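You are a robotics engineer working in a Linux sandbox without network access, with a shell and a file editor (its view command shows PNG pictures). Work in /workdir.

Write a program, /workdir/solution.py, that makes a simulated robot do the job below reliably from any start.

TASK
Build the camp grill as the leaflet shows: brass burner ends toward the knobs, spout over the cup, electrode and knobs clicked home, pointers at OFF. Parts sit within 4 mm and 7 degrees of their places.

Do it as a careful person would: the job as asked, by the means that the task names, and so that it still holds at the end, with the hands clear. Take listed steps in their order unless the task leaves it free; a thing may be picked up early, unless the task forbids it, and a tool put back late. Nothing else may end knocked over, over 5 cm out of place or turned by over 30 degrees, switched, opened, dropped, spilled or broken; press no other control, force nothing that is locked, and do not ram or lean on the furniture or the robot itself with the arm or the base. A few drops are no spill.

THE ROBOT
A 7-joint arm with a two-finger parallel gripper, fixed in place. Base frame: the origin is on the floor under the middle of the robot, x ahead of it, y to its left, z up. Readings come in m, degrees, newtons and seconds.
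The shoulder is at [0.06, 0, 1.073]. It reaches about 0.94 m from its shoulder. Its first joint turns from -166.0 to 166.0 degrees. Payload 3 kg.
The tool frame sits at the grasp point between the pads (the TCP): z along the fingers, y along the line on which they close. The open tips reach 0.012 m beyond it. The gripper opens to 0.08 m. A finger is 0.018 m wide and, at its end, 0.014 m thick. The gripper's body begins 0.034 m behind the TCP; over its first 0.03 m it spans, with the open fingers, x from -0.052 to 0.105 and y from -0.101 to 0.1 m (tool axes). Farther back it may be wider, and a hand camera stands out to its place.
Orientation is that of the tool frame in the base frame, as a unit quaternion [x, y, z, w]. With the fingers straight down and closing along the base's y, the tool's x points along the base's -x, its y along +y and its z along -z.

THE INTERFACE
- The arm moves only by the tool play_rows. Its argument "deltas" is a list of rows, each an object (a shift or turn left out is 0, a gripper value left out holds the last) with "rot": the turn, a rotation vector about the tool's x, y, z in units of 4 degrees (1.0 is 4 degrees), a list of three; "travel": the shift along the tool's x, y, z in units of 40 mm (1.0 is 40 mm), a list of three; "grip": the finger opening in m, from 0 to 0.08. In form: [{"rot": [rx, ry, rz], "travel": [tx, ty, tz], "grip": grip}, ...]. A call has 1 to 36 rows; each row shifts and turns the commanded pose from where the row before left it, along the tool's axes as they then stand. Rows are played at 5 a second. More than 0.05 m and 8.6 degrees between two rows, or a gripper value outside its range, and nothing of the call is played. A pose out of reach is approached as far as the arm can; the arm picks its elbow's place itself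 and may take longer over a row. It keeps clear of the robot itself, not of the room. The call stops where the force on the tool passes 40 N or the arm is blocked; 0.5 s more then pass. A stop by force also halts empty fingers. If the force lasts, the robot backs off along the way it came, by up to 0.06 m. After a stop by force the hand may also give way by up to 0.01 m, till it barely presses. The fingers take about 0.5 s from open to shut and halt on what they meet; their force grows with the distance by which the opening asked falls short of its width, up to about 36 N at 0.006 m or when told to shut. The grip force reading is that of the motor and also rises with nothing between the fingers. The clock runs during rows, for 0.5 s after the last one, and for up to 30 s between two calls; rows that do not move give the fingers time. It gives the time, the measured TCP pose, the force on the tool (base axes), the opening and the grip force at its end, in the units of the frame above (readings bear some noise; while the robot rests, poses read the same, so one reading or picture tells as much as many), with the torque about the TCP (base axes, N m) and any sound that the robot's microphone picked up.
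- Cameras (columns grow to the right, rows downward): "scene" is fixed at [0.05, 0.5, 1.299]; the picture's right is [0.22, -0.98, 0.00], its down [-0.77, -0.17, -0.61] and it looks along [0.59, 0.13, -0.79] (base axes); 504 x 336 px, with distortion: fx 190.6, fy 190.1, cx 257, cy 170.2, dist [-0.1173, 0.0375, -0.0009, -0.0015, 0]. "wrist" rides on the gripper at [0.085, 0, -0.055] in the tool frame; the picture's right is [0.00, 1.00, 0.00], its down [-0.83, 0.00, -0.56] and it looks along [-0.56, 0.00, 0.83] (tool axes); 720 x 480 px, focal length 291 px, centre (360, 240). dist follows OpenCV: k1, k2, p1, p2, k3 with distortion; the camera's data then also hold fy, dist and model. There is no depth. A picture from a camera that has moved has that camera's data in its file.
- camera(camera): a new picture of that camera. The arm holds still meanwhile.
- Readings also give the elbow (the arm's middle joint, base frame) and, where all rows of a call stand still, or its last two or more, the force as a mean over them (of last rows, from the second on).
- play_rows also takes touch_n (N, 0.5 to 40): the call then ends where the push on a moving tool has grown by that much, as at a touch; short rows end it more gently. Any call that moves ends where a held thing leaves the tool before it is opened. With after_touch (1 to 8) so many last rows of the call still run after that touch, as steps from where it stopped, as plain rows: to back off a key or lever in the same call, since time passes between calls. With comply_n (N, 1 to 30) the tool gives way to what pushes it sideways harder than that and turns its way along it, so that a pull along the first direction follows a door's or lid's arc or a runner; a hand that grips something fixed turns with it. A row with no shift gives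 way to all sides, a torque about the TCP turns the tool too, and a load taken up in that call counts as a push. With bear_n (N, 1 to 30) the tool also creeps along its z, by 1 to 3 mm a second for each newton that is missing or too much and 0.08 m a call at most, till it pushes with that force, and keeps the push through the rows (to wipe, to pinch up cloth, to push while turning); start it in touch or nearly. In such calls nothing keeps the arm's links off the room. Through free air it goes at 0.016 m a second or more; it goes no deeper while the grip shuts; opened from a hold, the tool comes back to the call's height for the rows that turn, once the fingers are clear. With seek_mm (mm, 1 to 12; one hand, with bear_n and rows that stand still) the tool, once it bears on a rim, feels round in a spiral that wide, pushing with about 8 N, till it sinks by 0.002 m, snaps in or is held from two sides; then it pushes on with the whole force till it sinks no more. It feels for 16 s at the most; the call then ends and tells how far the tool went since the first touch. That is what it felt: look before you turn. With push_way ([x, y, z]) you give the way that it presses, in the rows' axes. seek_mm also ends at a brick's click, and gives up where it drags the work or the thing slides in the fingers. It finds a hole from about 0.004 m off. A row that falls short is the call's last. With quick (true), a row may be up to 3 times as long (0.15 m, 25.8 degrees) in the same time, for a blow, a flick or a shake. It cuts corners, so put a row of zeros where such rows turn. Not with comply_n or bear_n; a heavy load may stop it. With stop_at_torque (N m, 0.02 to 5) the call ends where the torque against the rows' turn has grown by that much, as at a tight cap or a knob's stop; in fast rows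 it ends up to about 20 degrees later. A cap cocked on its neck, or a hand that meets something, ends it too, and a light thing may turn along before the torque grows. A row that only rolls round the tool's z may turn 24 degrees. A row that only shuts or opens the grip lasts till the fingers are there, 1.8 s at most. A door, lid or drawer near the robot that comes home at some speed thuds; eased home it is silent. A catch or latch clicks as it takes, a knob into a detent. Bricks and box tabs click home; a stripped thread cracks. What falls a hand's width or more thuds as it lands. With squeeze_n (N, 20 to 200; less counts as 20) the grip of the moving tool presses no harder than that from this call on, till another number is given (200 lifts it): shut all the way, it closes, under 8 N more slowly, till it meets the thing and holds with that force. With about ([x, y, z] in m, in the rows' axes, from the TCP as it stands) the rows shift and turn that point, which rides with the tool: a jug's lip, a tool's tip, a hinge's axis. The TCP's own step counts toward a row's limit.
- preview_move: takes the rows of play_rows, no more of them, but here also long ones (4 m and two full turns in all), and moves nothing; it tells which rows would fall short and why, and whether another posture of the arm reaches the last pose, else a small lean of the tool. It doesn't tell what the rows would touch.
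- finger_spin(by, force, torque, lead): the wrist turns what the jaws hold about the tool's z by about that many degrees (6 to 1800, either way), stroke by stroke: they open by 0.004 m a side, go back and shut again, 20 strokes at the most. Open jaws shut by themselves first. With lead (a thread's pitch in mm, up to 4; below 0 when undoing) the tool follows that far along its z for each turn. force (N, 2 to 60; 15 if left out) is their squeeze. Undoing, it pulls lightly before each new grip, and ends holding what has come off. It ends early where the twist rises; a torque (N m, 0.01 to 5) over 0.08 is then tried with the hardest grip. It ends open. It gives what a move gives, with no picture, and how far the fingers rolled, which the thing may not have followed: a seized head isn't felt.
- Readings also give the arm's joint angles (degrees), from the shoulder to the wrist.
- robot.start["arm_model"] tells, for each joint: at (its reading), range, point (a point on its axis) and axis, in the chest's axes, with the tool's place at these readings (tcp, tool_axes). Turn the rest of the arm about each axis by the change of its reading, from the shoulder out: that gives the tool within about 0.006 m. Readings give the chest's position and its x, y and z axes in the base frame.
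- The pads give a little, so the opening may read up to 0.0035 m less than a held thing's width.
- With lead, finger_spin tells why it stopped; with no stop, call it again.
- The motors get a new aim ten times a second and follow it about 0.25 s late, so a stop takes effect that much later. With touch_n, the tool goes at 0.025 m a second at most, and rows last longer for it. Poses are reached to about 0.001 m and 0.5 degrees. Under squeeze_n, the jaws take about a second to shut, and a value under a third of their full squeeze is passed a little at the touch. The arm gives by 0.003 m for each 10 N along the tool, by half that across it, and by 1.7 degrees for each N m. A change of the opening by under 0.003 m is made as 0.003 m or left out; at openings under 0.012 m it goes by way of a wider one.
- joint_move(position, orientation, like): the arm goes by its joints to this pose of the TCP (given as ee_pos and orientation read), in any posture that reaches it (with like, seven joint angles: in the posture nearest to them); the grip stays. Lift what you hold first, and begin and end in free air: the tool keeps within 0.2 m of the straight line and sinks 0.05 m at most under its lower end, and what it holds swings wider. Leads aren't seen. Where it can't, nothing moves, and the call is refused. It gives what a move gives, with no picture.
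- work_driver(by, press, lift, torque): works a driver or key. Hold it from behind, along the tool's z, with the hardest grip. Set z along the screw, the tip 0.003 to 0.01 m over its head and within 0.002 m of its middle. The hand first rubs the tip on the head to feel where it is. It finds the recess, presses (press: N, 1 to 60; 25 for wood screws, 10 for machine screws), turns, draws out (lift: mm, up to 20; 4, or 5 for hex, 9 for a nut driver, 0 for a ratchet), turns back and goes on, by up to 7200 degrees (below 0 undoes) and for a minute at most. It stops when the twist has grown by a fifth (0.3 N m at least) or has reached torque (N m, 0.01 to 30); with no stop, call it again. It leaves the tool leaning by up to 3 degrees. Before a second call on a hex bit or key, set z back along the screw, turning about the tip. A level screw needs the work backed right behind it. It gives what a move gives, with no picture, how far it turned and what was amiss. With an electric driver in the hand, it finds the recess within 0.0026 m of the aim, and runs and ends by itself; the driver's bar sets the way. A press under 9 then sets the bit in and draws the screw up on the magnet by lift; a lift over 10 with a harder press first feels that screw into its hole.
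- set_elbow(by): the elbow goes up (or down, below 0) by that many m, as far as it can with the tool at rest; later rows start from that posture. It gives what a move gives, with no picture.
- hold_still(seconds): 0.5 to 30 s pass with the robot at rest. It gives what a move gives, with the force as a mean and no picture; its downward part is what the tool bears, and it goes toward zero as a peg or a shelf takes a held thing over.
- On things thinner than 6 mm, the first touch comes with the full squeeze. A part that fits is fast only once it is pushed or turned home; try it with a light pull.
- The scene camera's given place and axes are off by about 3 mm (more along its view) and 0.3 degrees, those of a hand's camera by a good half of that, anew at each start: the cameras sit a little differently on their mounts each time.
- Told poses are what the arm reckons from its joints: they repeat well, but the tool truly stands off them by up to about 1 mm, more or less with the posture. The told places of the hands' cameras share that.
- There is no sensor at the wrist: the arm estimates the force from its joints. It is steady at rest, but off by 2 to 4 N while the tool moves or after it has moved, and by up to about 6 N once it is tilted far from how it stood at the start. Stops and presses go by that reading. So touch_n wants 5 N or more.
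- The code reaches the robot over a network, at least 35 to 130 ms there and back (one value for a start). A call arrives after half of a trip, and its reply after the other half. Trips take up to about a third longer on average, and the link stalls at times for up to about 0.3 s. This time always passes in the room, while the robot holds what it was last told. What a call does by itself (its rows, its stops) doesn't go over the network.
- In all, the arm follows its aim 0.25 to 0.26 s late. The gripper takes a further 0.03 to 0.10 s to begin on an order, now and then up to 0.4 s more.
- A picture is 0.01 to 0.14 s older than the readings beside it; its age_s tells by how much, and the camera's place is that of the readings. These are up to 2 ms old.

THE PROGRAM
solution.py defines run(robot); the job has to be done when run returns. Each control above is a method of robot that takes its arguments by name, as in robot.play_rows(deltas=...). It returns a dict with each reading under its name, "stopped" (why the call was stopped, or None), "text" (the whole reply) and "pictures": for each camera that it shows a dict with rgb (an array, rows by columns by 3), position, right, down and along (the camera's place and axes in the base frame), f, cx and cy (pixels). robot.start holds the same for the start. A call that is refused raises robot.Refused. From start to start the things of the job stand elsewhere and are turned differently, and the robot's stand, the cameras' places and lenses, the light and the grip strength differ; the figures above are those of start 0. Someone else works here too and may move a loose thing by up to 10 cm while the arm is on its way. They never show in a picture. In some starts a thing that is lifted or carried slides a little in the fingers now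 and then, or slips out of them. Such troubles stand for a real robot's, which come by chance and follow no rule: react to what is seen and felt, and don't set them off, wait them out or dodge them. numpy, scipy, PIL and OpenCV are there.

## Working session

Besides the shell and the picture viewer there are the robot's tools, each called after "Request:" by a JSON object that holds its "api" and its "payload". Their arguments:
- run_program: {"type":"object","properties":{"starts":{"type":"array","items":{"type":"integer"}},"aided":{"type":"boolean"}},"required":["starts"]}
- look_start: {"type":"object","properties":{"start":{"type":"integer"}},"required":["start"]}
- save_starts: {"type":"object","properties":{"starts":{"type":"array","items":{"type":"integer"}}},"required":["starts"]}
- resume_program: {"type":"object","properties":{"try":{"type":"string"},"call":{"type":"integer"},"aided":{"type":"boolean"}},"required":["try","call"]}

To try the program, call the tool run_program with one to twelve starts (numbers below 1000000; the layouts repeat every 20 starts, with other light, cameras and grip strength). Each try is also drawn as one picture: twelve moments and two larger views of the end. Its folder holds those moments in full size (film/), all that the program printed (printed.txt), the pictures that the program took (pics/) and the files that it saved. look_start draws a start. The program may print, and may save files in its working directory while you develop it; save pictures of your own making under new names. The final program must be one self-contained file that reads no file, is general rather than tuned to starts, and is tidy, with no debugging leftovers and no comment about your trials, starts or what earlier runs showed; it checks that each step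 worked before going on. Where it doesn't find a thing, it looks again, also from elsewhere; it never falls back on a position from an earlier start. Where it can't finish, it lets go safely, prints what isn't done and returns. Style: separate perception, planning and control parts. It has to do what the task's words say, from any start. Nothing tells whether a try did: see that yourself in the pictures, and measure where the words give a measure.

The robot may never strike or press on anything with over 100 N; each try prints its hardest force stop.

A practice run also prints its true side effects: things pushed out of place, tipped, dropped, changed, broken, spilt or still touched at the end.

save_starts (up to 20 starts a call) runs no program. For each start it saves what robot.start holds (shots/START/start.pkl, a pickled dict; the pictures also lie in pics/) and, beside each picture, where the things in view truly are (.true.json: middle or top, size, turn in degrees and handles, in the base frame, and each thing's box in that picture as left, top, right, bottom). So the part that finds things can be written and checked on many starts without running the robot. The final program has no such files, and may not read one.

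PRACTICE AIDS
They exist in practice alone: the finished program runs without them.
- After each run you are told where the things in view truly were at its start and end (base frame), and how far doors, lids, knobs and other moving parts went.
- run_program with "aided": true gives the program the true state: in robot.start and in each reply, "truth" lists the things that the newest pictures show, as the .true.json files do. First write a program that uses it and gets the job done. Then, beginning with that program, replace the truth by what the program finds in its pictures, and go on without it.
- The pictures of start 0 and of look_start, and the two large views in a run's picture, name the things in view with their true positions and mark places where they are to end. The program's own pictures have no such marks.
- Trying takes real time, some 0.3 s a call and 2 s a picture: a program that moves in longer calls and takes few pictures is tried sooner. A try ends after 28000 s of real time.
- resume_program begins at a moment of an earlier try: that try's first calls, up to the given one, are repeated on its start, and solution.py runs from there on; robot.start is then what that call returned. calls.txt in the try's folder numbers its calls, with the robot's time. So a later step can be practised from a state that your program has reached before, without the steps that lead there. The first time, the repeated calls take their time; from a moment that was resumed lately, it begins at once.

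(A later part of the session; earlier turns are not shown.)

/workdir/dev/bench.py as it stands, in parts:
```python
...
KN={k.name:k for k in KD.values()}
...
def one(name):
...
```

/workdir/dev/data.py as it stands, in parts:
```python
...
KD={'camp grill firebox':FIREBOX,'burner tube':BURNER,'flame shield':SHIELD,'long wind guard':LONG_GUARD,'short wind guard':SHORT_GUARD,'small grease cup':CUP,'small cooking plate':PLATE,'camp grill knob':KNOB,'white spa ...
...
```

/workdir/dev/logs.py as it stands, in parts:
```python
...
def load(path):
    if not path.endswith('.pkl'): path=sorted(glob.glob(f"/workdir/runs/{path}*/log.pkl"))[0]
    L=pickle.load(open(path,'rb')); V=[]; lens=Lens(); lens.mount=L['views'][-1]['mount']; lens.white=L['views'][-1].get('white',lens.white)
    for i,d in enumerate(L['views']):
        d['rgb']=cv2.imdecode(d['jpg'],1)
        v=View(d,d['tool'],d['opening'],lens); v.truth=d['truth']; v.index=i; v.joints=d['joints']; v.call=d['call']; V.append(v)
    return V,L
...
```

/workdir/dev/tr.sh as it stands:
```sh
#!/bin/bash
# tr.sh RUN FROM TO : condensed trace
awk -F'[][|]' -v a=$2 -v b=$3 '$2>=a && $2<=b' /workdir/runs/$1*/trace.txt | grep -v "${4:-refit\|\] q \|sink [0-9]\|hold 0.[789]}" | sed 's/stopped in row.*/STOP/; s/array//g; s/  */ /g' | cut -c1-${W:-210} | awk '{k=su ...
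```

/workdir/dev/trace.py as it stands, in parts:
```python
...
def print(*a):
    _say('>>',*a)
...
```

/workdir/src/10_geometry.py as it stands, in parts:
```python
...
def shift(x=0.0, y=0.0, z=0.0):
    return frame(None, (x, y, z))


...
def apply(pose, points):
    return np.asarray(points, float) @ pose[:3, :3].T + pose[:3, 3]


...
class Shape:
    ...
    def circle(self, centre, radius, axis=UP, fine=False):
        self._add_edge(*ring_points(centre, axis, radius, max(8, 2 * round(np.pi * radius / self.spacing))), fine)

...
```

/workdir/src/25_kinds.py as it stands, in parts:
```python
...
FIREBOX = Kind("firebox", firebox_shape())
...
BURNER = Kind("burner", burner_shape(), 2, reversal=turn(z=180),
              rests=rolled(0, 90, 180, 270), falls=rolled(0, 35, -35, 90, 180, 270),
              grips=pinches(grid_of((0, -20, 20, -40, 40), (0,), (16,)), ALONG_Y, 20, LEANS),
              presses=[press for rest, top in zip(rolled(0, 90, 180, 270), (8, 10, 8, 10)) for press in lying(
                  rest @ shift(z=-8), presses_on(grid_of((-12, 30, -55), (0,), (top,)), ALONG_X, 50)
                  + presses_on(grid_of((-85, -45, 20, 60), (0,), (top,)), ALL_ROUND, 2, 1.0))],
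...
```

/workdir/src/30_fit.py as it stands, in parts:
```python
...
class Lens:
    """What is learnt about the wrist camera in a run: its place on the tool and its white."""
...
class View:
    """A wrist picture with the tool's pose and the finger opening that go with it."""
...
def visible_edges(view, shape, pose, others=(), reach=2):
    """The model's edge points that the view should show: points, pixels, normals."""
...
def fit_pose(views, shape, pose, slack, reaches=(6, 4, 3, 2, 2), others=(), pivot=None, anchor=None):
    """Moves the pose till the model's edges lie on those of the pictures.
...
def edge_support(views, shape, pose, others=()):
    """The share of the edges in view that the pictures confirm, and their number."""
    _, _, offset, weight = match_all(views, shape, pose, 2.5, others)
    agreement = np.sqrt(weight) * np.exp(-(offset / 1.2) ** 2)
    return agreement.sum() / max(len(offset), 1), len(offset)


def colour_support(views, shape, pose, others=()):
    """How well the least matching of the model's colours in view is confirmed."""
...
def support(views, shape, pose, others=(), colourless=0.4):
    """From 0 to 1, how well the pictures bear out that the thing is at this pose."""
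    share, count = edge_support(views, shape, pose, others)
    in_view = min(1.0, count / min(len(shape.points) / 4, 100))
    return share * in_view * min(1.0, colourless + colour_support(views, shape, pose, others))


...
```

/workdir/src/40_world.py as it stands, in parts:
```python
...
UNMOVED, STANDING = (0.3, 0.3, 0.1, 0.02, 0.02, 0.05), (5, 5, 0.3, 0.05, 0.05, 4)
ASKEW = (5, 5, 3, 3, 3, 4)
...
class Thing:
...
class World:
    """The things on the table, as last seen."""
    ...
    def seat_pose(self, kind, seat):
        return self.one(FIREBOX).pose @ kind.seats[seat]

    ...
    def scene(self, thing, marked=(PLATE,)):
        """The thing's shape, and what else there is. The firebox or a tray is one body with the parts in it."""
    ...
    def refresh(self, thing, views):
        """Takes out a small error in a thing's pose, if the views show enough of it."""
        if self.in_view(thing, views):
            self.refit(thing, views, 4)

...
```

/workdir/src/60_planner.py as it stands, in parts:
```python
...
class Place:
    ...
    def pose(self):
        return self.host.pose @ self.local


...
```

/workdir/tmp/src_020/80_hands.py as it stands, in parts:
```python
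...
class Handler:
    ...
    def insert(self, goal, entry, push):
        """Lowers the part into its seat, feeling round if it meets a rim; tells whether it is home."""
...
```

```bash
cd /workdir && cat src/30_fit.py && grep -n "def burner_shape" -A22 src/20_models.py
```

```text
# ----------------------------------------------------------------------------
# Perception: fitting the models to pictures
# ----------------------------------------------------------------------------

NOMINAL_MOUNT = frame(unit([[0, 1, 0], [-0.827, 0, -0.5623], [-0.5623, 0, 0.827]]).T, (85, 0, -55))

# Bounds of log(red / green), log(green / blue) and log(green), with the table as white.
COLOURS = {
    "dark": ((-0.15, -0.20, -4.00), (0.16, 0.16, -0.70)),
    "steel": ((-0.10, -0.12, -0.70), (0.10, 0.14, 1.00)),
    "white": ((-0.10, -0.10, -0.40), (0.12, 0.20, 1.00)),
    "red": ((0.50, -0.20, -2.00), (1.20, 0.15, -0.30)),
    "tan": ((0.12, 0.23, -1.00), (0.26, 0.42, 0.00)),
    "brass": ((0.18, 0.75, -1.30), (0.50, 2.20, 0.40)),
    "orange": ((0.20, 0.55, -0.70), (0.55, 2.20, 0.70)),
}
COLOUR_BLUR = (0.05, 0.08, 0.2)


class Lens:
    """What is learnt about the wrist camera in a run: its place on the tool and its white."""

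    def __init__(self):
        self.mount = NOMINAL_MOUNT
        self.white = np.full(3, 150.0)

    def likeness(self, rgb, colour):
        """How well raw pixel values match a named colour, from 0 to 1."""
        level = np.log((rgb + 4) / (self.white + 4)).astype(np.float32)
        features = (level[..., 0] - level[..., 1], level[..., 1] - level[..., 2], level[..., 1])
        excess = sum((np.maximum(np.maximum(low - value, value - high), 0) / blur) ** 2
                     for value, low, high, blur in zip(features, *COLOURS[colour], COLOUR_BLUR))
        return np.exp(-0.5 * excess)


class View:
    """A wrist picture with the tool's pose and the finger opening that go with it."""

    def __init__(self, picture, tool, opening, lens):
        self.rgb = np.asarray(picture["rgb"])
        self.focal = float(picture["f"])
        self.centre = np.array([picture["cx"], picture["cy"]], float) - 0.5
        self.tool, self.opening, self.lens = tool, opening, lens
        self.size = np.array(self.rgb.shape[1::-1])
        self.gain = 200.0 / max(np.percentile(self.rgb[::4, ::4], 95), 20.0)
        self.image = cv2.GaussianBlur(self.rgb.astype(np.float32) * np.float32(self.gain), (0, 0), 0.6)
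        self.riders = [(finger_shape(opening, 1.2), frame())]      # what rides on the tool and hides things
        self.fresh = np.ones(self.rgb.shape[:2], np.uint8)          # the pixels whose edges count

    @property
    def camera(self):
        return self.tool @ self.lens.mount

    def pixels(self, in_camera):
        return in_camera[..., :2] / np.maximum(in_camera[..., 2:], 1.0) * self.focal + self.centre

    def project(self, points):
        return self.pixels(apply(inverse(self.camera), points))

    def contains(self, pixels, border=4):
        return ((pixels > border) & (pixels < self.size - (border + 1, border + 14))).all(-1)

    def shows(self, points, others=()):
        """Which points of the base frame are in the picture, with nothing known in front."""
        shown = self.contains(self.project(points))
        for shape, pose in [*((shape, self.tool @ pose) for shape, pose in self.riders), *others]:
            if shown.any():
                local = inverse(pose)
                shown[shown] = ~shape.hides(apply(local, self.camera[:3, 3]), apply(local, points[shown]), 0.3)
        return shown

    def colours(self, points):
        return sample(self.image, self.project(points)[None])[0] / self.gain


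def sample(image, pixels):
    return cv2.remap(image, np.ascontiguousarray(pixels, np.float32), None, cv2.INTER_LINEAR,
                     borderMode=cv2.BORDER_REPLICATE)


def visible_edges(view, shape, pose, others=(), reach=2):
    """The model's edge points that the view should show: points, pixels, normals."""
    to_camera = inverse(view.camera) @ pose
    eye = inverse(to_camera)[:3, 3]
    points, tangents = shape.edges_from(eye)
    pixels = view.pixels(apply(to_camera, points))
    along = view.pixels(apply(to_camera, points + tangents)) - pixels
    depth = apply(to_camera, points)[:, 2]
    keep = view.contains(pixels) & (np.linalg.norm(along, axis=1) * depth > 0.2 * view.focal)
    keep[:len(shape.fine)] &= ~shape.fine | (reach * depth[:len(shape.fine)] < 1.6 * view.focal)
    keep[keep] = view.fresh[tuple(np.round(pixels[keep]).astype(int).T[::-1])] > 0
    keep[keep] = view.shows(apply(pose, points[keep]), others)
    keep[keep] = ~shape.hides(eye, points[keep])
    along = unit(along[keep])
    return points[keep], pixels[keep], np.c_[-along[:, 1], along[:, 0]]


def unexplained(view, things):
    """The view without the edges that the known things account for."""
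    rest = copy(view)
    rest.fresh = view.fresh.copy()
    for k, (shape, pose) in enumerate(things):
        _, pixels, normals = visible_edges(view, shape, pose, things[:k] + things[k + 1:])
        along = 4 * normals[:, ::-1] * (1, -1)
        strokes = np.round(np.stack([pixels - along, pixels + along], 1)).astype(np.int32)
        cv2.polylines(rest.fresh, list(strokes), False, 0, 3)
    return rest


def nearest_edges(view, pixels, normals, reach):
    """Along each normal, the offset in pixels of the likeliest edge, and its strength."""
    steps = np.arange(-reach - 1.0, reach + 1.01, 0.5)
    line = pixels[:, None] + steps[None, :, None] * normals[:, None]
    along = np.c_[normals[:, 1], -normals[:, 0]][:, None]
    profile = sum(sample(view.image, line + k * along) for k in (-1.5, -0.5, 0.5, 1.5)) / 4
    slope = np.linalg.norm(profile[:, 2:] - profile[:, :-2], axis=2) / np.sqrt(3)
    left, middle, right = slope[:, :-2], slope[:, 1:-1], slope[:, 2:]
    merit = np.sqrt(middle) * np.exp(-(steps[2:-2] / reach) ** 2) * ((middle >= left) & (middle > right))
    best = np.arange(len(pixels)), merit.argmax(1)
    bend = np.minimum(left[best] - 2 * middle[best] + right[best], -1e-6)
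    offset = steps[2:-2][best[1]] + np.clip(0.25 * (left[best] - right[best]) / bend, -0.25, 0.25)
    level = profile[:, 2:-2].mean(2)[best]
    return offset, np.where(merit[best] > 0, middle[best] * np.sqrt(120.0 / (level + 20.0)), 0.0)


def match_edges(view, shape, pose, reach, others=()):
    """For each edge point: its place, how a shift moves it across the edge, the gap, a weight."""
    points, pixels, normals = visible_edges(view, shape, pose, others, reach)
    if not len(points):
        return np.zeros((0, 3)), np.zeros((0, 3)), np.zeros(0), np.zeros(0)
    offset, strength = nearest_edges(view, pixels, normals, reach)
    seen = apply(inverse(view.camera) @ pose, points)
    slope = np.c_[normals, -(normals * seen[:, :2]).sum(1) / seen[:, 2]] * view.focal / seen[:, 2:]
    return apply(pose, points), slope @ view.camera[:3, :3].T, offset, np.clip((strength - 1.5) / 6.0, 0.0, 1.0)


def match_all(views, shape, pose, reach, others=()):
    matches = [match_edges(view, shape, pose, reach, others) for view in views]
    return [np.concatenate(column) for column in zip(*matches)]


def by_twist(points, slope, pivot):
    """How a twist of the thing in the frame pivot moves its edge points."""
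    slope = slope @ pivot[:3, :3]
    return np.c_[slope, np.radians(np.cross(apply(inverse(pivot), points), slope))]


def robust_solve(matrix, offset, weight, slack, home, scale):
    """Least squares, held toward home, that discounts edges which disagree with the rest."""
    stiffness = 1.0 / np.asarray(slack, float) ** 2
    step = np.zeros(matrix.shape[1])
    for _ in range(5):
        trust = weight / (1 + ((offset - matrix @ step) / scale) ** 2) ** 2
        normal = matrix.T @ (matrix * trust[:, None]) + np.diag(stiffness)
        step = np.linalg.solve(normal, matrix.T @ (trust * offset) + stiffness * home)
    return step


def fit_pose(views, shape, pose, slack, reaches=(6, 4, 3, 2, 2), others=(), pivot=None, anchor=None):
    """Moves the pose till the model's edges lie on those of the pictures.

    slack tells, for the six freedoms of the frame pivot, how far the thing is likely off anchor.
    """
    anchor = pose if anchor is None else anchor
    pivot = shift(*apply(anchor, shape.middle)) if pivot is None else pivot
    for reach in reaches:
        points, slope, offset, weight = match_all(views, shape, pose, reach, others)
        home = to_twist(inverse(pivot) @ anchor @ inverse(pose) @ pivot)
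        step = robust_solve(by_twist(points, slope, pivot), offset, weight, slack, home, 0.5 * reach)
        pose = pivot @ from_twist(step) @ inverse(pivot) @ pose
    return pose


def edge_support(views, shape, pose, others=()):
    """The share of the edges in view that the pictures confirm, and their number."""
    _, _, offset, weight = match_all(views, shape, pose, 2.5, others)
    agreement = np.sqrt(weight) * np.exp(-(offset / 1.2) ** 2)
    return agreement.sum() / max(len(offset), 1), len(offset)


def colour_support(views, shape, pose, others=()):
    """How well the least matching of the model's colours in view is confirmed."""
    found = {}
    for view in views:
        for colour, facing in shape.spots_from(apply(inverse(pose), view.camera[:3, 3])).items():
            shown = apply(pose, facing)[view.shows(apply(pose, facing), others)]
            if len(shown):
                found.setdefault(colour, []).extend(view.lens.likeness(view.colours(shown), colour))
    return min((np.mean(values) for values in found.values()), default=0.0 if shape.paints else 1.0)


def support(views, shape, pose, others=(), colourless=0.4):
    """From 0 to 1, how well the pictures bear out that the thing is at this pose."""
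    share, count = edge_support(views, shape, pose, others)
    in_view = min(1.0, count / min(len(shape.points) / 4, 100))
    return share * in_view * min(1.0, colourless + colour_support(views, shape, pose, others))


def calibrate(views, shape, pose):
    """Finds the camera's place on the tool from views of a thing that stands on the table."""
    lens, count = views[0].lens, len(views)
    anchor = planar(*pose[:2, 3], TABLE_TOP, yaw_of(pose))
    told, cameras = [view.tool for view in views], [view.camera for view in views]
    for reach in (10, 8, 8, 6, 6, 5, 4, 3, 3, 2, 2, 2):
        play = (0.1, 0.1, 0.1, 0.02, 0.02, 0.02) if reach > 5 else (0.4, 0.4, 0.4, 0.05, 0.05, 0.05)
        slack = np.r_[20, 20, 0.3, 0.05, 0.05, 5, 3, 3, 3, 0.4, 0.4, 0.4, np.tile(play, count)]
        equations = []
        for number, view in enumerate(views):
            points, slope, offset, weight = match_edges(view, shape, pose, reach)
            by_camera = -by_twist(points, slope, view.camera)
            by_view = np.kron(np.eye(count)[number], by_camera)
            equations.append((np.c_[by_twist(points, slope, pose), by_camera, by_view], offset, weight))
        home = [inverse(pose) @ anchor, inverse(lens.mount) @ NOMINAL_MOUNT]
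        home += [inverse(camera) @ tool @ lens.mount for camera, tool in zip(cameras, told)]
        step = robust_solve(*(np.concatenate(column) for column in zip(*equations)), slack,
                            np.concatenate([to_twist(way) for way in home]), 0.5 * reach).reshape(-1, 6)
        pose, lens.mount = pose @ from_twist(step[0]), lens.mount @ from_twist(step[1])
        cameras = [camera @ from_twist(step[1]) @ from_twist(own) for camera, own in zip(cameras, step[2:])]
        for view, camera in zip(views, cameras):
            view.tool = camera @ inverse(lens.mount)
    return pose


def table_white(views, points):
    """The colour of the bare table: the light share of what is seen at these points."""
    colours = np.vstack([view.colours(points[view.shows(points)]) for view in views])
    level = colours.min(1)
    low, high = np.percentile(level, [65, 90])
    return np.median(colours[(level >= low) & (level <= high)], 0)
150:def burner_shape():
151-    """The brass end points along x."""
152-    shape = Shape(4)
153-    shape.solid([(x + end * inset, side * (10 - inset), z) for x, end in ((-100, 1), (74.8, -1)) for side in SIDES
154-                 for inset, z in ((0, 0), (0, 13.5), (2, 16))])
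155-    for height in (0.8, 15.2):
156-        shape.rectangle((-98.8, 74), (-8.8, 8.8), height)
157-    shape.spacing = 2
158-    shape.rod((75, 0, 8), (99.7, 0, 8), 7.4)
159-    shape.circle((99.7, 0, 8), 7.3, (1, 0, 0))
160-    for x, y in grid_of(61.7 - 7.015 * np.arange(23), (-4, 4)):
161-        shape.circle((x, y, 16), 1.25, fine=True)
162-    shape.paints.append(("brass", np.vstack([ring_points((x, 0, 8), (1, 0, 0), 7.4, 8)[0] for x in (81, 87, 93)])))
163-    shape.paint("steel", (-85, -45, -5, 35, 65), (0,), (16,))
164-    return shape
165-
166-
167-def shield_shape():
168-    """A sheet bent to a roof with two lips."""
169-    shape = Shape(4)
170-    outer = [(-20, 0), (-20, 10), (0, 19), (20, 10), (20, 0)]
171-    inner = [(-18.4, 0), (-18.4, 9), (0, 17.3), (18.4, 9), (18.4, 0)]
172-    for k in range(4):
```

```bash
cd /workdir/dev && export OMP_NUM_THREADS=1 && cat ../tmp/err.py && python3 ../tmp/err.py 040_start206 burner 20 50 | cut -c1-170
```

```text
import sys; sys.path.insert(0,'/workdir/dev')
from bench import *
L=pickle.load(open(sorted(glob.glob(f'/workdir/runs/{sys.argv[1]}*/log.pkl'))[0],'rb')); kind=KN[sys.argv[2]]
for i in range(int(sys.argv[3]),int(sys.argv[4])):
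    d=L['views'][i]; w=L['views'][i+1]['world']; B=[apply(p,kind.shape.middle) for k,p,s in w if k==kind.name]
    if 'load' in d and d['load'][0]==kind.name: B=[apply(d['tool']@d['load'][1],kind.shape.middle)]
    T=[np.array(t['centre'])*1e3 for t in d['truth'] if KD.get(t['name']) is kind]
    print(i,'L'*('load' in d),[min((b-t for t in T),key=np.linalg.norm).round(1).tolist() for b in B if T])
20 L [[0.8, -0.6, 0.7]]
21  [[-0.1, 0.0, -0.0], [1.3, -0.5, 0.4]]
22  [[-0.1, -0.1, 0.3], [1.3, -0.5, 0.4]]
23  [[1.3, -0.5, 0.4]]
24 L [[-0.8, 0.4, 1.1]]
25 L [[1.1, -0.5, 0.1]]
26 L [[0.7, -0.1, 0.6]]
27  [[1.3, -0.5, 0.4], [-3.5, 5.8, -0.6]]
28  [[1.3, -0.5, 0.4], [-3.5, 5.8, -0.6]]
29  [[1.3, -0.5, 0.4], [-3.5, 5.8, -0.6]]
30  [[1.3, -0.7, 0.3], [-3.4, 5.6, -0.2]]
31  [[1.3, -0.7, 0.3], [-3.4, 5.6, -0.2]]
32  [[1.3, -0.7, 0.4], [-3.4, 5.5, -0.0]]
33  [[1.3, -0.7, 0.4], [-3.2, 5.3, 0.0]]
34  [[1.3, -0.7, 0.4]]
35 L [[-4.1, 3.8, 0.6]]
36 L [[-4.2, 4.2, 0.5]]
37 L [[-4.0, 4.4, 0.8]]
38 L [[0.2, -0.6, 1.0]]
39 L [[-0.1, 0.0, 1.1]]
40  [[0.6, -0.3, 0.6], [0.8, -0.5, 0.8]]
41  [[0.6, -0.3, 0.6], [0.8, -0.5, 0.8]]
42  [[0.6, -0.3, 0.6], [0.8, -0.5, 0.8]]
43 L [[0.6, -0.3, 0.6], [0.8, -0.5, 0.8]]
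44 L [[0.7, 0.0, 0.5], [0.9, -0.2, 0.8]]
45 L [[0.6, 0.0, 0.6], [0.8, -0.2, 0.9]]
46  [[0.5, -0.1, 0.6], [0.8, -0.3, 0.9]]
47  [[0.5, -0.1, 0.6], [0.8, -0.3, 0.9]]
48  [[0.5, -0.1, 0.6], [0.8, -0.3, 0.9]]
49  [[0.5, -0.1, 0.6], [0.8, -0.3, 0.9]]
```

```bash
cd /workdir/dev && cat bench.py | head -120; cat ../tmp/flip2.py; cat spy.py
```

```text
# bench.py [pattern...] : finding of fallen parts on the saved cases
from data import *
import multiprocessing as mp, os
KN={k.name:k for k in KD.values()}
def case(name):
    n=pickle.load(open(f'/workdir/tmp/cases/{name}.pkl','rb')); lens=Lens(); lens.mount=n['mount']; lens.white=n['white']; V=[]
    for i,d in enumerate(n['views']):
        d['rgb']=cv2.imdecode(d['jpg'],1); v=View(d,d['tool'],d['opening'],lens); v.index=i; V.append(v)
    W=World(); W.things=[Thing(KN[k],p,s) for k,p,s in n['world']]
    return n,W,KN[n['kind']],V[:n['far']],V[n['far']:]
def names(pats):
    out=[]
    for f in sorted(glob.glob('/workdir/tmp/cases/*.pkl')):
        nm=os.path.basename(f)[:-4]; n=pickle.load(open(f,'rb'))
        if n['close'] and (not pats or any(nm.startswith(p) or (not p[0].isdigit() and p in n['kind']) for p in pats)): out.append((n['kind'],nm))
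    return [nm for _,nm in sorted(out)]
def err(kind,p,T):
    d=np.linalg.norm(apply(p,kind.shape.middle)-apply(T,kind.shape.middle))
    alike=turned_alike(kind,T,5)+([T@turn(z=180)] if kind is KNOB else [])
    return d,min(gap(p,q)[1] for q in alike)
def one(name):
    n,W,kind,far,close=case(name); T=pickle.load(open(f'/workdir/tmp/true/{name}.pkl','rb')); t0=time.process_time()
    D=[p for q,p in W.strays(kind,far,n['point'],170,4)]; O=W.others(); U=[unexplained(v,O) for v in far]
    s=f"{name[4:]:6s} {kind.name[:5]} T{n['truth']['tilt']:<4d}E{weighed(U,kind.shape,T,O)[0]:.0f} "+' '.join('[%.0f %.2f d%.0f]'%(weighed(U,kind.shape,p,O)[0],support(U,kind.shape,p,O,.6),err(kind,p,T)[0]) for p in D[:2])
    near=[k for k,p in enumerate(D) if err(kind,p,T)[0]<45]
    if near:
        q,p=W.strays(kind,close+far,apply(D[near[0]],kind.shape.middle),45,1,[D[near[0]]])[0]; d,a=err(kind,p,T); s+=' #%d -> %.2f d%.1f a%.0f'%(near[0],q,d,a)+' BAD'*int(d>2.5 or a>8)
        pickle.dump(p,open(f'/workdir/tmp/poses/{name}.pkl','wb'))
    else: s+=' MISSED'
    return s+f' {time.process_time()-t0:.0f}s'
if __name__=='__main__':
    os.makedirs('/workdir/tmp/poses',exist_ok=True); cv2.setNumThreads(1)
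    with mp.Pool(2) as P:
        for s in P.imap(one,names(sys.argv[1:])): print(s,flush=True)
import sys; sys.path.insert(0,'/workdir/dev')
from bench import *
def one(f):
    L=pickle.load(open(f,'rb')); lens=Lens(); lens.mount=L['views'][-1]['mount']; lens.white=L['views'][-1]['white']; out=[]
    V=L['views']
    for i,d in enumerate(V[:-1]):
        if 'load' in d or 'load' not in V[i+1] or V[i+1]['load'][0] not in ('electrode','knob','burner'): continue
        kind=KN[V[i+1]['load'][0]]; T=[Thing(KN[k],p,s) for k,p,s in d['world']]
        t=min((x for x in T if x.kind is kind),key=lambda x:np.linalg.norm(x.middle-d['tool'][:3,3]))
        if kind is ELECTRODE and tilt_of(t.pose)<45: continue
        vs=[]
        for e in V[i-1:i+1]:
            e['rgb']=cv2.imdecode(e['jpg'],1); vs.append(View(e,e['tool'],e['opening'],lens))
        O=[(x.kind.shape,x.pose) for x in T if x is not t]
        q=[max(support(vs,kind.shape,fit_pose(vs,kind.shape,g,sl,(8,5.5,3,2,2),O),O,.75)-dd for sl,dd in ((STANDING,0),(ASKEW,.12))) for g in (t.pose,half_turned(kind.shape,t.pose))]
        out.append('%s %.2f/%.2f'%(kind.name[0],*q))
    return f.split('/')[-2]+' '+' '.join(out)
cv2.setNumThreads(1)
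with mp.Pool(2) as P:
    for s in P.imap(one,sorted(glob.glob('/workdir/runs/030*/log.pkl')+glob.glob('/workdir/runs/029*/log.pkl'))): print(s)
import pickle, time
class Spy:
    """development only: logs calls, pictures and truth"""
    def __init__(s,robot):
        s.r=robot; s.start=robot.start; s.Refused=robot.Refused; s.calls=[]; s.truth=robot.start.get('truth'); s.views=[]; s.notes=[]
    def __getattr__(s,name):
        f=getattr(s.r,name)
        def call(**kw):
            rep=f(**kw)
            if rep.get('truth'): s.truth=rep['truth']
            s.calls.append((name,kw,{k:v for k,v in rep.items() if k!='pictures'}))
            return rep
        return call
    def save(s):
        pickle.dump(dict(views=s.views,calls=s.calls,notes=s.notes,start={k:v for k,v in s.start.items() if k!='pictures'}),open('log.pkl','wb'))
_look=Arm.look
def _spy_look(self):
    v=_look(self); s=self.robot
    v.index=len(s.views)
    s.views.append(dict(jpg=cv2.imencode('.png',v.rgb)[1],f=v.focal,cx=v.centre[0]+.5,cy=v.centre[1]+.5,tool=v.tool.copy(),opening=v.opening,mount=v.lens.mount.copy(),white=v.lens.white.copy(),truth=s.truth,joints=self.joints,call=len(s.calls)))
    return v
Arm.look=_spy_look
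```

```bash
cd /workdir/dev && export OMP_NUM_THREADS=1 && cat trace.py && cat > ../tmp/al.py <<'E'
import sys; sys.path.insert(0,'/workdir/dev')
from bench import *
L=pickle.load(open(glob.glob('/workdir/runs/040_start206/log.pkl')[0],'rb')); V=L['views']
lens=Lens(); lens.mount=V[-1]['mount']; lens.white=V[-1]['white']
d=V[27]; d['rgb']=cv2.imdecode(d['jpg'],1); v=View(d,d['tool'],d['opening'],lens)
T=[Thing(KN[k],p,s) for k,p,s in d['world']]; W=World(); W.things=T
t=[x for x in T if x.kind is BURNER][-1]; print(t.seat, [x.seat for x in T if x.kind is BURNER])
tr=[np.array(q['centre'])*1e3 for q in d['truth'] if KD.get(q['name']) is BURNER]
def e(p): return min((apply(p,BURNER.shape.middle)-q for q in tr),key=np.linalg.norm).round(1)
print('start',e(t.pose))
W.refresh(W.one(FIREBOX),[v]); shape,others=W.scene(t)
for name,g,sl,r in [('stand',t.pose,STANDING,8),('askew',t.pose,ASKEW,8),('tight',t.pose,STANDING,2.5),('seat',W.seat_pose(BURNER,1),STANDING,2.5),('seat0',W.seat_pose(BURNER,0),STANDING,2.5)]+[(f'x{x}',t.pose@shift(x),STANDING,3) for x in (-7,7)]:
    p=fit_pose([v],shape,g,sl,(r,(r+3)/2,3,2,2),others); print(name,e(g),e(p),round(support([v],shape,p,others,.75),3),edge_support([v],shape,p,others),colour_support([v],shape,p,others))
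E
python3 ../tmp/al.py
```

```text
import traceback
_LOG=[]
def _say(*a):
    _LOG.append(f'[{len(_S.calls)}|v{len(_S.views)-1}] '+' '.join(str(x) for x in a))
np.set_printoptions(precision=1,suppress=True,linewidth=200)
def _wrap(cls,name,after=None,before=None):
    f=getattr(cls,name)
    def g(self,*a,**k):
        b=before(self,*a,**k) if before else None
        r=f(self,*a,**k)
        if after: after(self,r,b,*a,**k)
        return r
    setattr(cls,name,g)
_wrap(World,'refit',before=lambda s,t,*a,**k:t.pose.copy(),after=lambda s,r,b,t,*a,**k:_say('refit',t.kind.name,'%.2f'%t.support,to_twist(inverse(b)@t.pose),'z%.1f'%t.pose[2,3]))
def _look_after(s,r,b):
    _S.views[-1]['world']=[(t.kind.name,t.pose.copy(),t.seat) for t in s.world.things]
    if s.load:
        _S.views[-1]['load']=(s.load.kind.name,s.hold.copy(),b)
        _say('hold','%.2f'%s.load.support,to_twist(s.hold@inverse(b)),'o%.1f'%s.arm.opening,'F',s.arm.force)
_wrap(Scout,'look',before=lambda s:None if s.hold is None else s.hold.copy(),after=_look_after)
_wrap(Handler,'sink',after=lambda s,r,b,goal,h,*a,**k:_say('sink',h[-1],'err',(s.arm.pose-goal)[:3,3],rotation_vector(inverse(goal)@s.arm.pose),'F',s.arm.force,str(s.arm.stopped)[:30]))
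_wrap(Handler,'swing',after=lambda s,r,b,p,o:s.scout.grip.tilt and _say('swing',o,s.scout.grip.tilt,to_twist(inverse(p)@s.arm.pose@s.scout.hold),'o%.1f'%s.arm.opening,'F',s.arm.force,str(s.arm.stopped)[:30]))
_wrap(Handler,'guide',after=lambda s,r,b,p,*a:len(p)==5 and _say('guide',to_twist(inverse(p[-1])@s.arm.pose@s.scout.hold),'F',s.arm.force,str(s.arm.stopped)[:30]))
_wrap(Planner,'best_plan',after=lambda s,r,b,t,*a:len(a)<2 and _say('plan',t.kind.name,r and ('%.1f o%.1f w%.1f'%(r.cost,r.opening,r.grip.width),r.grip.tool[:3,3],'h%.0f'%heading_of(t.pose@r.grip.tool),'p%.0f'%(180-tilt_of(t.pose@r.grip.tool)),r.way and len(r.way),r.place and (r.place.host.kind.name,r.place.seat,round(tilt_of(r.place.pose))))))
_wrap(Planner,'hindrance',after=lambda s,r,b,t:_say('hindrance',r and r.kind.name))
_wrap(Arm,'take_usual_posture',after=lambda s,r,b:_say('unwound',s.joints.round(),s.stopped))
_wrap(Handler,'close_on',after=lambda s,r,b,t,p:_say('closed o%.1f'%s.arm.opening,'F',s.arm.force))
_wrap(Handler,'lower',after=lambda s,r,b,g,*a:_say('lower',r,'short %.1f'%(s.arm.pose[2,3]-g[2,3]),'clicks',s.arm.clicks))
_wrap(Scout,'travel',after=lambda s,r,b,*a:abs(s.arm.joints[2])>25 and _say('q',s.arm.joints.round().astype(int)))
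def _truth(kind=None): return [(t['centre'],t['yaw'],t['tilt']) for t in _S.truth or [] if t['name'].split()[-1] in kind.name+' tube'*(kind is BURNER)]
_wrap(World,'strays',after=lambda s,r,b,k,*a:_say('stray',k.name,[('%.2f'%q,apply(p,k.shape.middle),'%.0f %.0f'%(yaw_of(p),tilt_of(p))) for q,p in r[:3]],'TRUE',_truth(k)))
_wrap(World,'find_moved',after=lambda s,r,b,t,*a:_say('moved',t.kind.name,r,t.pose[:3,3]))
_wrap(Job,'recover',before=lambda s,t:_say('RECOVER',t,s.scout.load and s.scout.load.kind.name,s.arm.pose[:3,3],s.arm.stopped))
def _inst(s,r,b,t,*a):
    if t.seat is not None: _say('seat',t.kind.name,apply(inverse(s.world.seat_pose(t.kind,t.seat)),t.middle)-t.kind.shape.middle)
_wrap(Job,'move',after=_inst)
MOST_TROUBLES=6
_print=print
def print(*a):
    _say('>>',*a)
_run=run
def run(robot):
    global _S
    _S=Spy(robot); t0=time.process_time()
    try: _run(_S)
    except Exception: _say(traceback.format_exc()); _print(traceback.format_exc()[-300:])
    finally:
        _print(' | '.join(l.split('>> ')[1].replace('let go on purpose:','DROP').replace('set down on the way','down').replace('is not where it should be','amiss').replace("can't be gripped where it lies",'NOGRIP').replace('the ','').replace('wind guard','') for l in _LOG if '>> ' in l and 'in place' not in l)[:900])
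        _say('cpu %.0f'%(time.process_time()-t0)); open('trace.txt','w').write('\n'.join(_LOG)+'\n'); _S.save()
None [0, None]
start [ 0.4 -0.6 -1.2]
stand [ 0.4 -0.6 -1.2] [-0.9  2.1 -1.3] 0.403 (np.float64(0.4030984481368933), 474) 0.63694054
askew [ 0.4 -0.6 -1.2] [-1.   2.  -6.6] 0.416 (np.float64(0.41573903009299573), 476) 0.67489535
tight [ 0.4 -0.6 -1.2] [ 0.1 -0.7 -0.9] 0.443 (np.float64(0.44332273611755346), 484) 0.67752796
seat [-0.2 -0.8 -1.9] [ 0.2 -0.8 -1.8] 0.427 (np.float64(0.42727759752888606), 484) 0.6705939
seat0 [ 1.1 -0.8  0.2] [ 0.6 -1.3  0.2] 0.226 (np.float64(0.9406391330465058), 32) 0.0
x-7 [ 5.2 -5.6 -1.2] [ 5. -6. -1.] 0.423 (np.float64(0.42288957159805696), 465) 0.41940272
x7 [-4.5  4.5 -1.2] [-4.5  4.2 -1.2] 0.423 (np.float64(0.423252670316949), 474) 0.6794111
```

```bash
cd /workdir/dev && export OMP_NUM_THREADS=1 && W=170 ./tr.sh 040_start206 0 900 "" 2>/dev/null | grep -E "v2[1-9]\]|v3[0-3]\]" | grep -v sink | head -50; cat >> ../tmp/al.py <<'E'
p=fit_pose([v],shape,t.pose,STANDING,(2.5,2.7,3,2,2),others)
img=cv2.resize(v.rgb,None,fx=3,fy=3,interpolation=cv2.INTER_CUBIC)
_,px,_=visible_edges(v,shape,p,others)
for q in px: cv2.circle(img,tuple(np.round(q*3+1).astype(int)),1,(255,0,0),-1)
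lo=np.maximum(px.min(0)*3-60,0).astype(int); hi=(px.max(0)*3+60).astype(int)
cv2.imwrite('../tmp/a.png',img[lo[1]:hi[1],lo[0]:hi[0],::-1])
E
python3 ../tmp/al.py >/dev/null
```

```text
[112|v21] >> burner in place
[112|v21] seat burner [ 0. -0.3 0.3]
[112|v21] plan burner ('2.7 o25.0 w20.0', ([ 0., 0., 16.]), 'h-45', 'p0', None, ('firebox', 1, 0))
[128|v23] closed o19.5 F [-0.4 -0.1 0.3]
[143|v26] lower True short 0.5 clicks 1
[148|v27] >> the burner is not where it should be
[148|v27] RECOVER the burner is not where it should be None [478.7 288. 844.2] None
[172|v32] plan burner ('1.8 o29.0 w20.0', ([ 0., 0., 16.]), 'h-46', 'p0', None, ('firebox', 1, 0))
[176|v33] plan burner ('1.8 o29.0 w20.0', ([ 0., 0., 16.]), 'h-47', 'p0', None, ('firebox', 1, 0))
```

View /workdir/tmp/a.png

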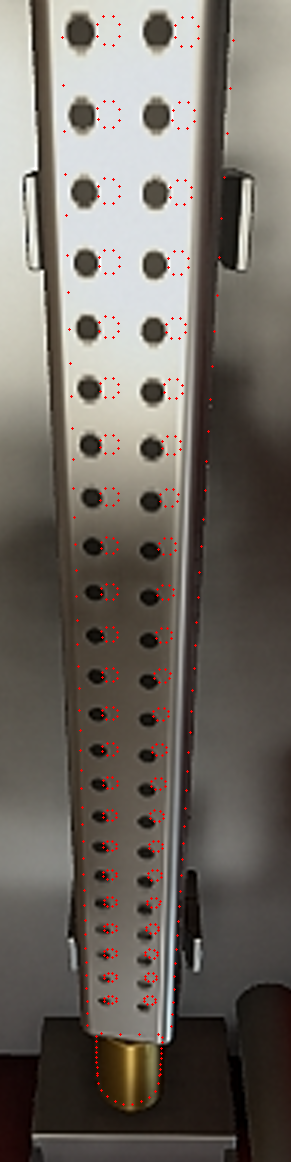

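```bash
cd /workdir/dev && export OMP_NUM_THREADS=1 && cat > ../tmp/al2.py <<'E'
import sys; sys.path.insert(0,'/workdir/dev')
from bench import *
L=pickle.load(open(glob.glob('/workdir/runs/040_start206/log.pkl')[0],'rb')); V=L['views']
for i in (21,26,27,28,30,33,39,40,41):
    print(i,[(np.round(np.array(q['centre'])*1e3,1).tolist(),q['yaw'],q['tilt']) for q in V[i]['truth'] if KD.get(q['name']) in (BURNER,FIREBOX)])
E
python3 ../tmp/al2.py; grep -E "v2[4-9]\]|v3[0-3]\]" ../runs/040_start206/trace.txt | grep -E "burner|hold|sink|firebox" | cut -c1-160 | head -40
```

```text
21 [([505.0, 351.0, 781.0], 133.0, 0), ([621.0, 27.0, 752.0], -45.0, 0), ([543.0, 351.0, 777.0], 133.0, 0)]
26 [([505.0, 351.0, 781.0], 133.0, 0), ([478.0, 288.0, 797.0], 134.0, 1), ([543.0, 351.0, 777.0], 133.0, 0)]
27 [([505.0, 351.0, 781.0], 133.0, 0), ([479.0, 289.0, 779.0], 133.0, 10), ([543.0, 351.0, 777.0], 133.0, 0)]
28 [([505.0, 351.0, 781.0], 133.0, 0), ([479.0, 289.0, 779.0], 133.0, 10), ([543.0, 351.0, 777.0], 133.0, 0)]
30 [([505.0, 351.0, 781.0], 133.0, 0), ([479.0, 289.0, 779.0], 133.0, 10), ([543.0, 351.0, 777.0], 133.0, 0)]
33 [([505.0, 351.0, 781.0], 133.0, 0), ([479.0, 289.0, 779.0], 133.0, 10), ([543.0, 351.0, 777.0], 133.0, 0)]
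39 [([506.0, 352.0, 781.0], 134.0, 0), ([479.0, 288.0, 797.0], 133.0, 1), ([544.0, 351.0, 777.0], 133.0, 0)]
40 [([506.0, 352.0, 781.0], 134.0, 0), ([479.0, 289.0, 777.0], 134.0, 0), ([544.0, 351.0, 777.0], 133.0, 0)]
41 [([506.0, 352.0, 781.0], 134.0, 0), ([479.0, 289.0, 777.0], 134.0, 0), ([544.0, 351.0, 777.0], 133.0, 0)]
[131|v24] hold 0.76 [ 0.1 -0.2 -0.1 -0.1  0.3  0. ] o19.5 F [-0.5  1.8 -1.7]
[135|v25] hold 0.75 [ 0.  -0.   0.  -0.   0.1 -0.1] o19.5 F [ 0.6  2.  -2. ]
[135|v25] refit firebox 0.79 [-0.2  0.   0.  -0.   0.   0. ] z740.1
[137|v25] sink 21 err [-0.2 -0.5 20.2] [-0.2  0.2 -0.4] F [-0.6  1.8 -2. ] None
[139|v26] hold 0.76 [ 0. -0. -0. -0.  0.  0.] o19.5 F [-0.7  1.7 -1.9]
[139|v26] refit firebox 0.74 [ 0.2 -0.2  0.2 -0.   0.   0. ] z740.3
[143|v26] sink -5 err [ 0.5 -0.   0.5] [-0.   0.1 -0.1] F [-0.1  2.7 -0.4] stopped in row 6: the force on
[148|v27] refit firebox 0.80 [-0.1  0.2 -0.2 -0.   0.   0. ] z740.1
[148|v27] refit burner 0.59 [ 7.3 -1.6  0.6  0.   0.  -0.1] z770.4
[148|v27] >> the burner is not where it should be
[148|v27] RECOVER the burner is not where it should be None [478.7 288.  844.2] None
[164|v30] refit firebox 0.85 [ 0.1  0.2 -0.1 -0.  -0.  -0.1] z740.0
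[164|v30] refit burner tray 0.78 [-0.3  0.   0.2  0.   0.   0. ] z739.9
[164|v30] refit burner 0.78 [-0.1 -0.1 -0.   0.  -0.  -0.2] z769.3
[164|v30] refit burner 0.75 [-0.3 -0.1  0.5  0.  -0.   0. ] z770.8
[172|v32] refit firebox 0.85 [-0.  0.  0. -0. -0. -0.] z740.1
[172|v32] refit burner 0.76 [-0.   0.1  0.1  0.  -0.   0.1] z771.0
[172|v32] plan burner ('1.8 o29.0 w20.0', array([ 0.,  0., 16.]), 'h-46', 'p0', None, ('firebox', 1, 0))
[176|v33] refit burner 0.76 [-0.4 -0.   0.   0.   0.  -0.1] z771.0
[176|v33] plan burner ('1.8 o29.0 w20.0', array([ 0.,  0., 16.]), 'h-47', 'p0', None, ('firebox', 1, 0))
```

```bash
cd /workdir/dev && export OMP_NUM_THREADS=1 && cat > ../tmp/al3.py <<'E'
import sys; sys.path.insert(0,'/workdir/dev')
from bench import *
from collections import defaultdict
N=defaultdict(int); 
for f in sorted(glob.glob('/workdir/runs/0[234]*/log.pkl')):
    L=pickle.load(open(f,'rb')); V=L['views']
    for i in range(1,len(V)-1):
        if 'load' in V[i-1] and 'load' not in V[i] and 'world' in V[i+1] and V[i]['truth']:
            kind=KN[V[i-1]['load'][0]]
            fb=[p for k,p,s in V[i]['world'] if k=='firebox'][0]
            B=[p for k,p,s in V[i]['world'] if k==kind.name]
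            if not B: continue
            m=apply(B[-1],kind.shape.middle)
            if min(np.linalg.norm(m-apply(fb@s,kind.shape.middle)) for s in kind.seats)>5: continue
            T=[q for q in V[i]['truth'] if KD.get(q['name']) is kind]
            if not T: continue
            q=min(T,key=lambda q:np.linalg.norm(np.array(q['centre'])*1e3-m)); N[kind.name]+=1
            if q['tilt']>=3: print(f.split('/')[-2],i,kind.name,q['tilt'],q['centre'][2])
print(dict(N))
E
python3 ../tmp/al3.py; grep -h "seat burner" ../runs/0[34]*/trace.txt | sed 's/.*\[\(.*\)\]$/\1/' | python3 -c "
import sys,numpy as np
a=np.array([[float(x) for x in l.split()] for l in sys.stdin]); print(len(a),a.mean(0),a.std(0),np.abs(a).max(0),np.percentile(np.abs(a),98,axis=0))"; grep -n "def firebox_shape" -A45 ../src/20_models.py
```

```text
029_start101 74 cooking plate 3 0.834
029_start118 80 long wind guard 30 0.816
040_start206 27 burner 10 0.779
{'electrode': 46, 'burner': 97, 'flame shield': 104, 'grease cup': 48, 'knob': 98, 'cooking plate': 63, 'short wind guard': 94, 'long wind guard': 44}
42 [-0.07142857  0.09047619  0.26904762] [0.4078315  0.35910572 0.20058022] [0.9 0.6 0.6] [0.818 0.6   0.6  ]
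48:def firebox_shape():
49-    """x points to the knobs, y away from the cup holder."""
50-    shape = Shape(4)
51-    shape.rectangle((-119.9, 119.9), (-89.85, 89.85), 73.9)
52-    shape.rectangle((-117.1, 117.1), (-87.1, 87.1), 73.9)
53-    shape.rectangle((-117, 117), (-87, 87), 20.3)
54-    shape.line((120, -89.85, 59), (190, -89.85, 59), (190, 89.85, 59), (120, 89.85, 59))
55-    shape.rectangle((-32, 32), (-141.5, -94.5), 44.5)
56-    shape.block((-120, 120), (-90, 90), (16, 20))
57-    shape.block((120, 190), (-90, 90), (16, 59))
58-    shape.block((-32, 32), (-141.5, -94.5), (25, 29))
59-    shape.paint("dark", (145, 185), (-20, 0, 20), (59,))
60-    shape.paint("red", (-118.5, 118.5), (-60, -20, 20, 60), (74,))
61-    shape.paint("red", (-60, -20, 20, 60), (-88.5, 88.5), (74,))
62-    shape.paint("red", (-70, -50, 50, 70), (-90, 90), (45,))
63-    shape.paint("red", (-120,), (-30, 0, 30), (45,))
64-    shape.rod((0, 0, 20), (0, 0, 32), 7.4)
65-    shape.spacing = 2
66-    shape.circle((0, 0, 31.8), 7.35)
67-    shape.circle((0, 0, 31.8), 3.45)
68-    for x, y in POSTS:
69-        shape.circle((x, y, 81.8), 8)
70-        shape.circle((x, y, 81.8), 4.4)
71-    shape.spacing = 4
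72-    for x, y in POSTS:
73-        shape.rod((x, y, 20), (x, y, POST_TOP), 8)
74-    for side in SIDES:
75-        shape.block((-120, 120), (87 * side, 90 * side), (20, 74))
76-        shape.block((117 * side, 120 * side), (-90, 90), (20, 74))
77-        shape.block((29 * side, 32 * side), (-141.5, -94.5), (29, 44))
78-        shape.block((-32, 32), (-118 + 21 * side, -118 + 23.5 * side), (29, 44))
79-        shape.block((161.3, 168.7), (42 * side, 48 * side), (59, 74.5))
80-        shape.rectangle((161.8, 168.2), (42.5 * side, 47.5 * side), 75)
81-        for end in SIDES:
82-            shape.block((101.3 * end, 117 * end), (22.5 * side, 67.5 * side), (20, 52))
83-            shape.line((101.4 * end, 22.5 * side, 51.8), (101.4 * end, 67.5 * side, 51.8))
84-            shape.line((116.8 * end, 26 * side, 52), (116.8 * end, 64 * side, 52))
85-            for y in (45 + 20.5 * end, 45 + 22.5 * end):
86-                shape.block((104.5 * side, 117 * side), (y - 1, y + 1), (52, 61))
87-                shape.block((104.5 * side, 117 * side), (-y - 1, -y + 1), (52, 61))
88-        for x in (-75, 55):
89-            shape.block((x - 5, x + 5), (32 * side, 58 * side), (20, 28.5))
90-            for end in SIDES:
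91-                shape.line((x + 4.7 * end, 34 * side, 28.4), (x + 4.7 * end, 56 * side, 28.4))
92-                shape.block((x - 5, x + 5), (45 * side + 11 * end, 45 * side + 13.5 * end), (28, 39))
93-    for length, seats in GUARD_SEATS.items():
```

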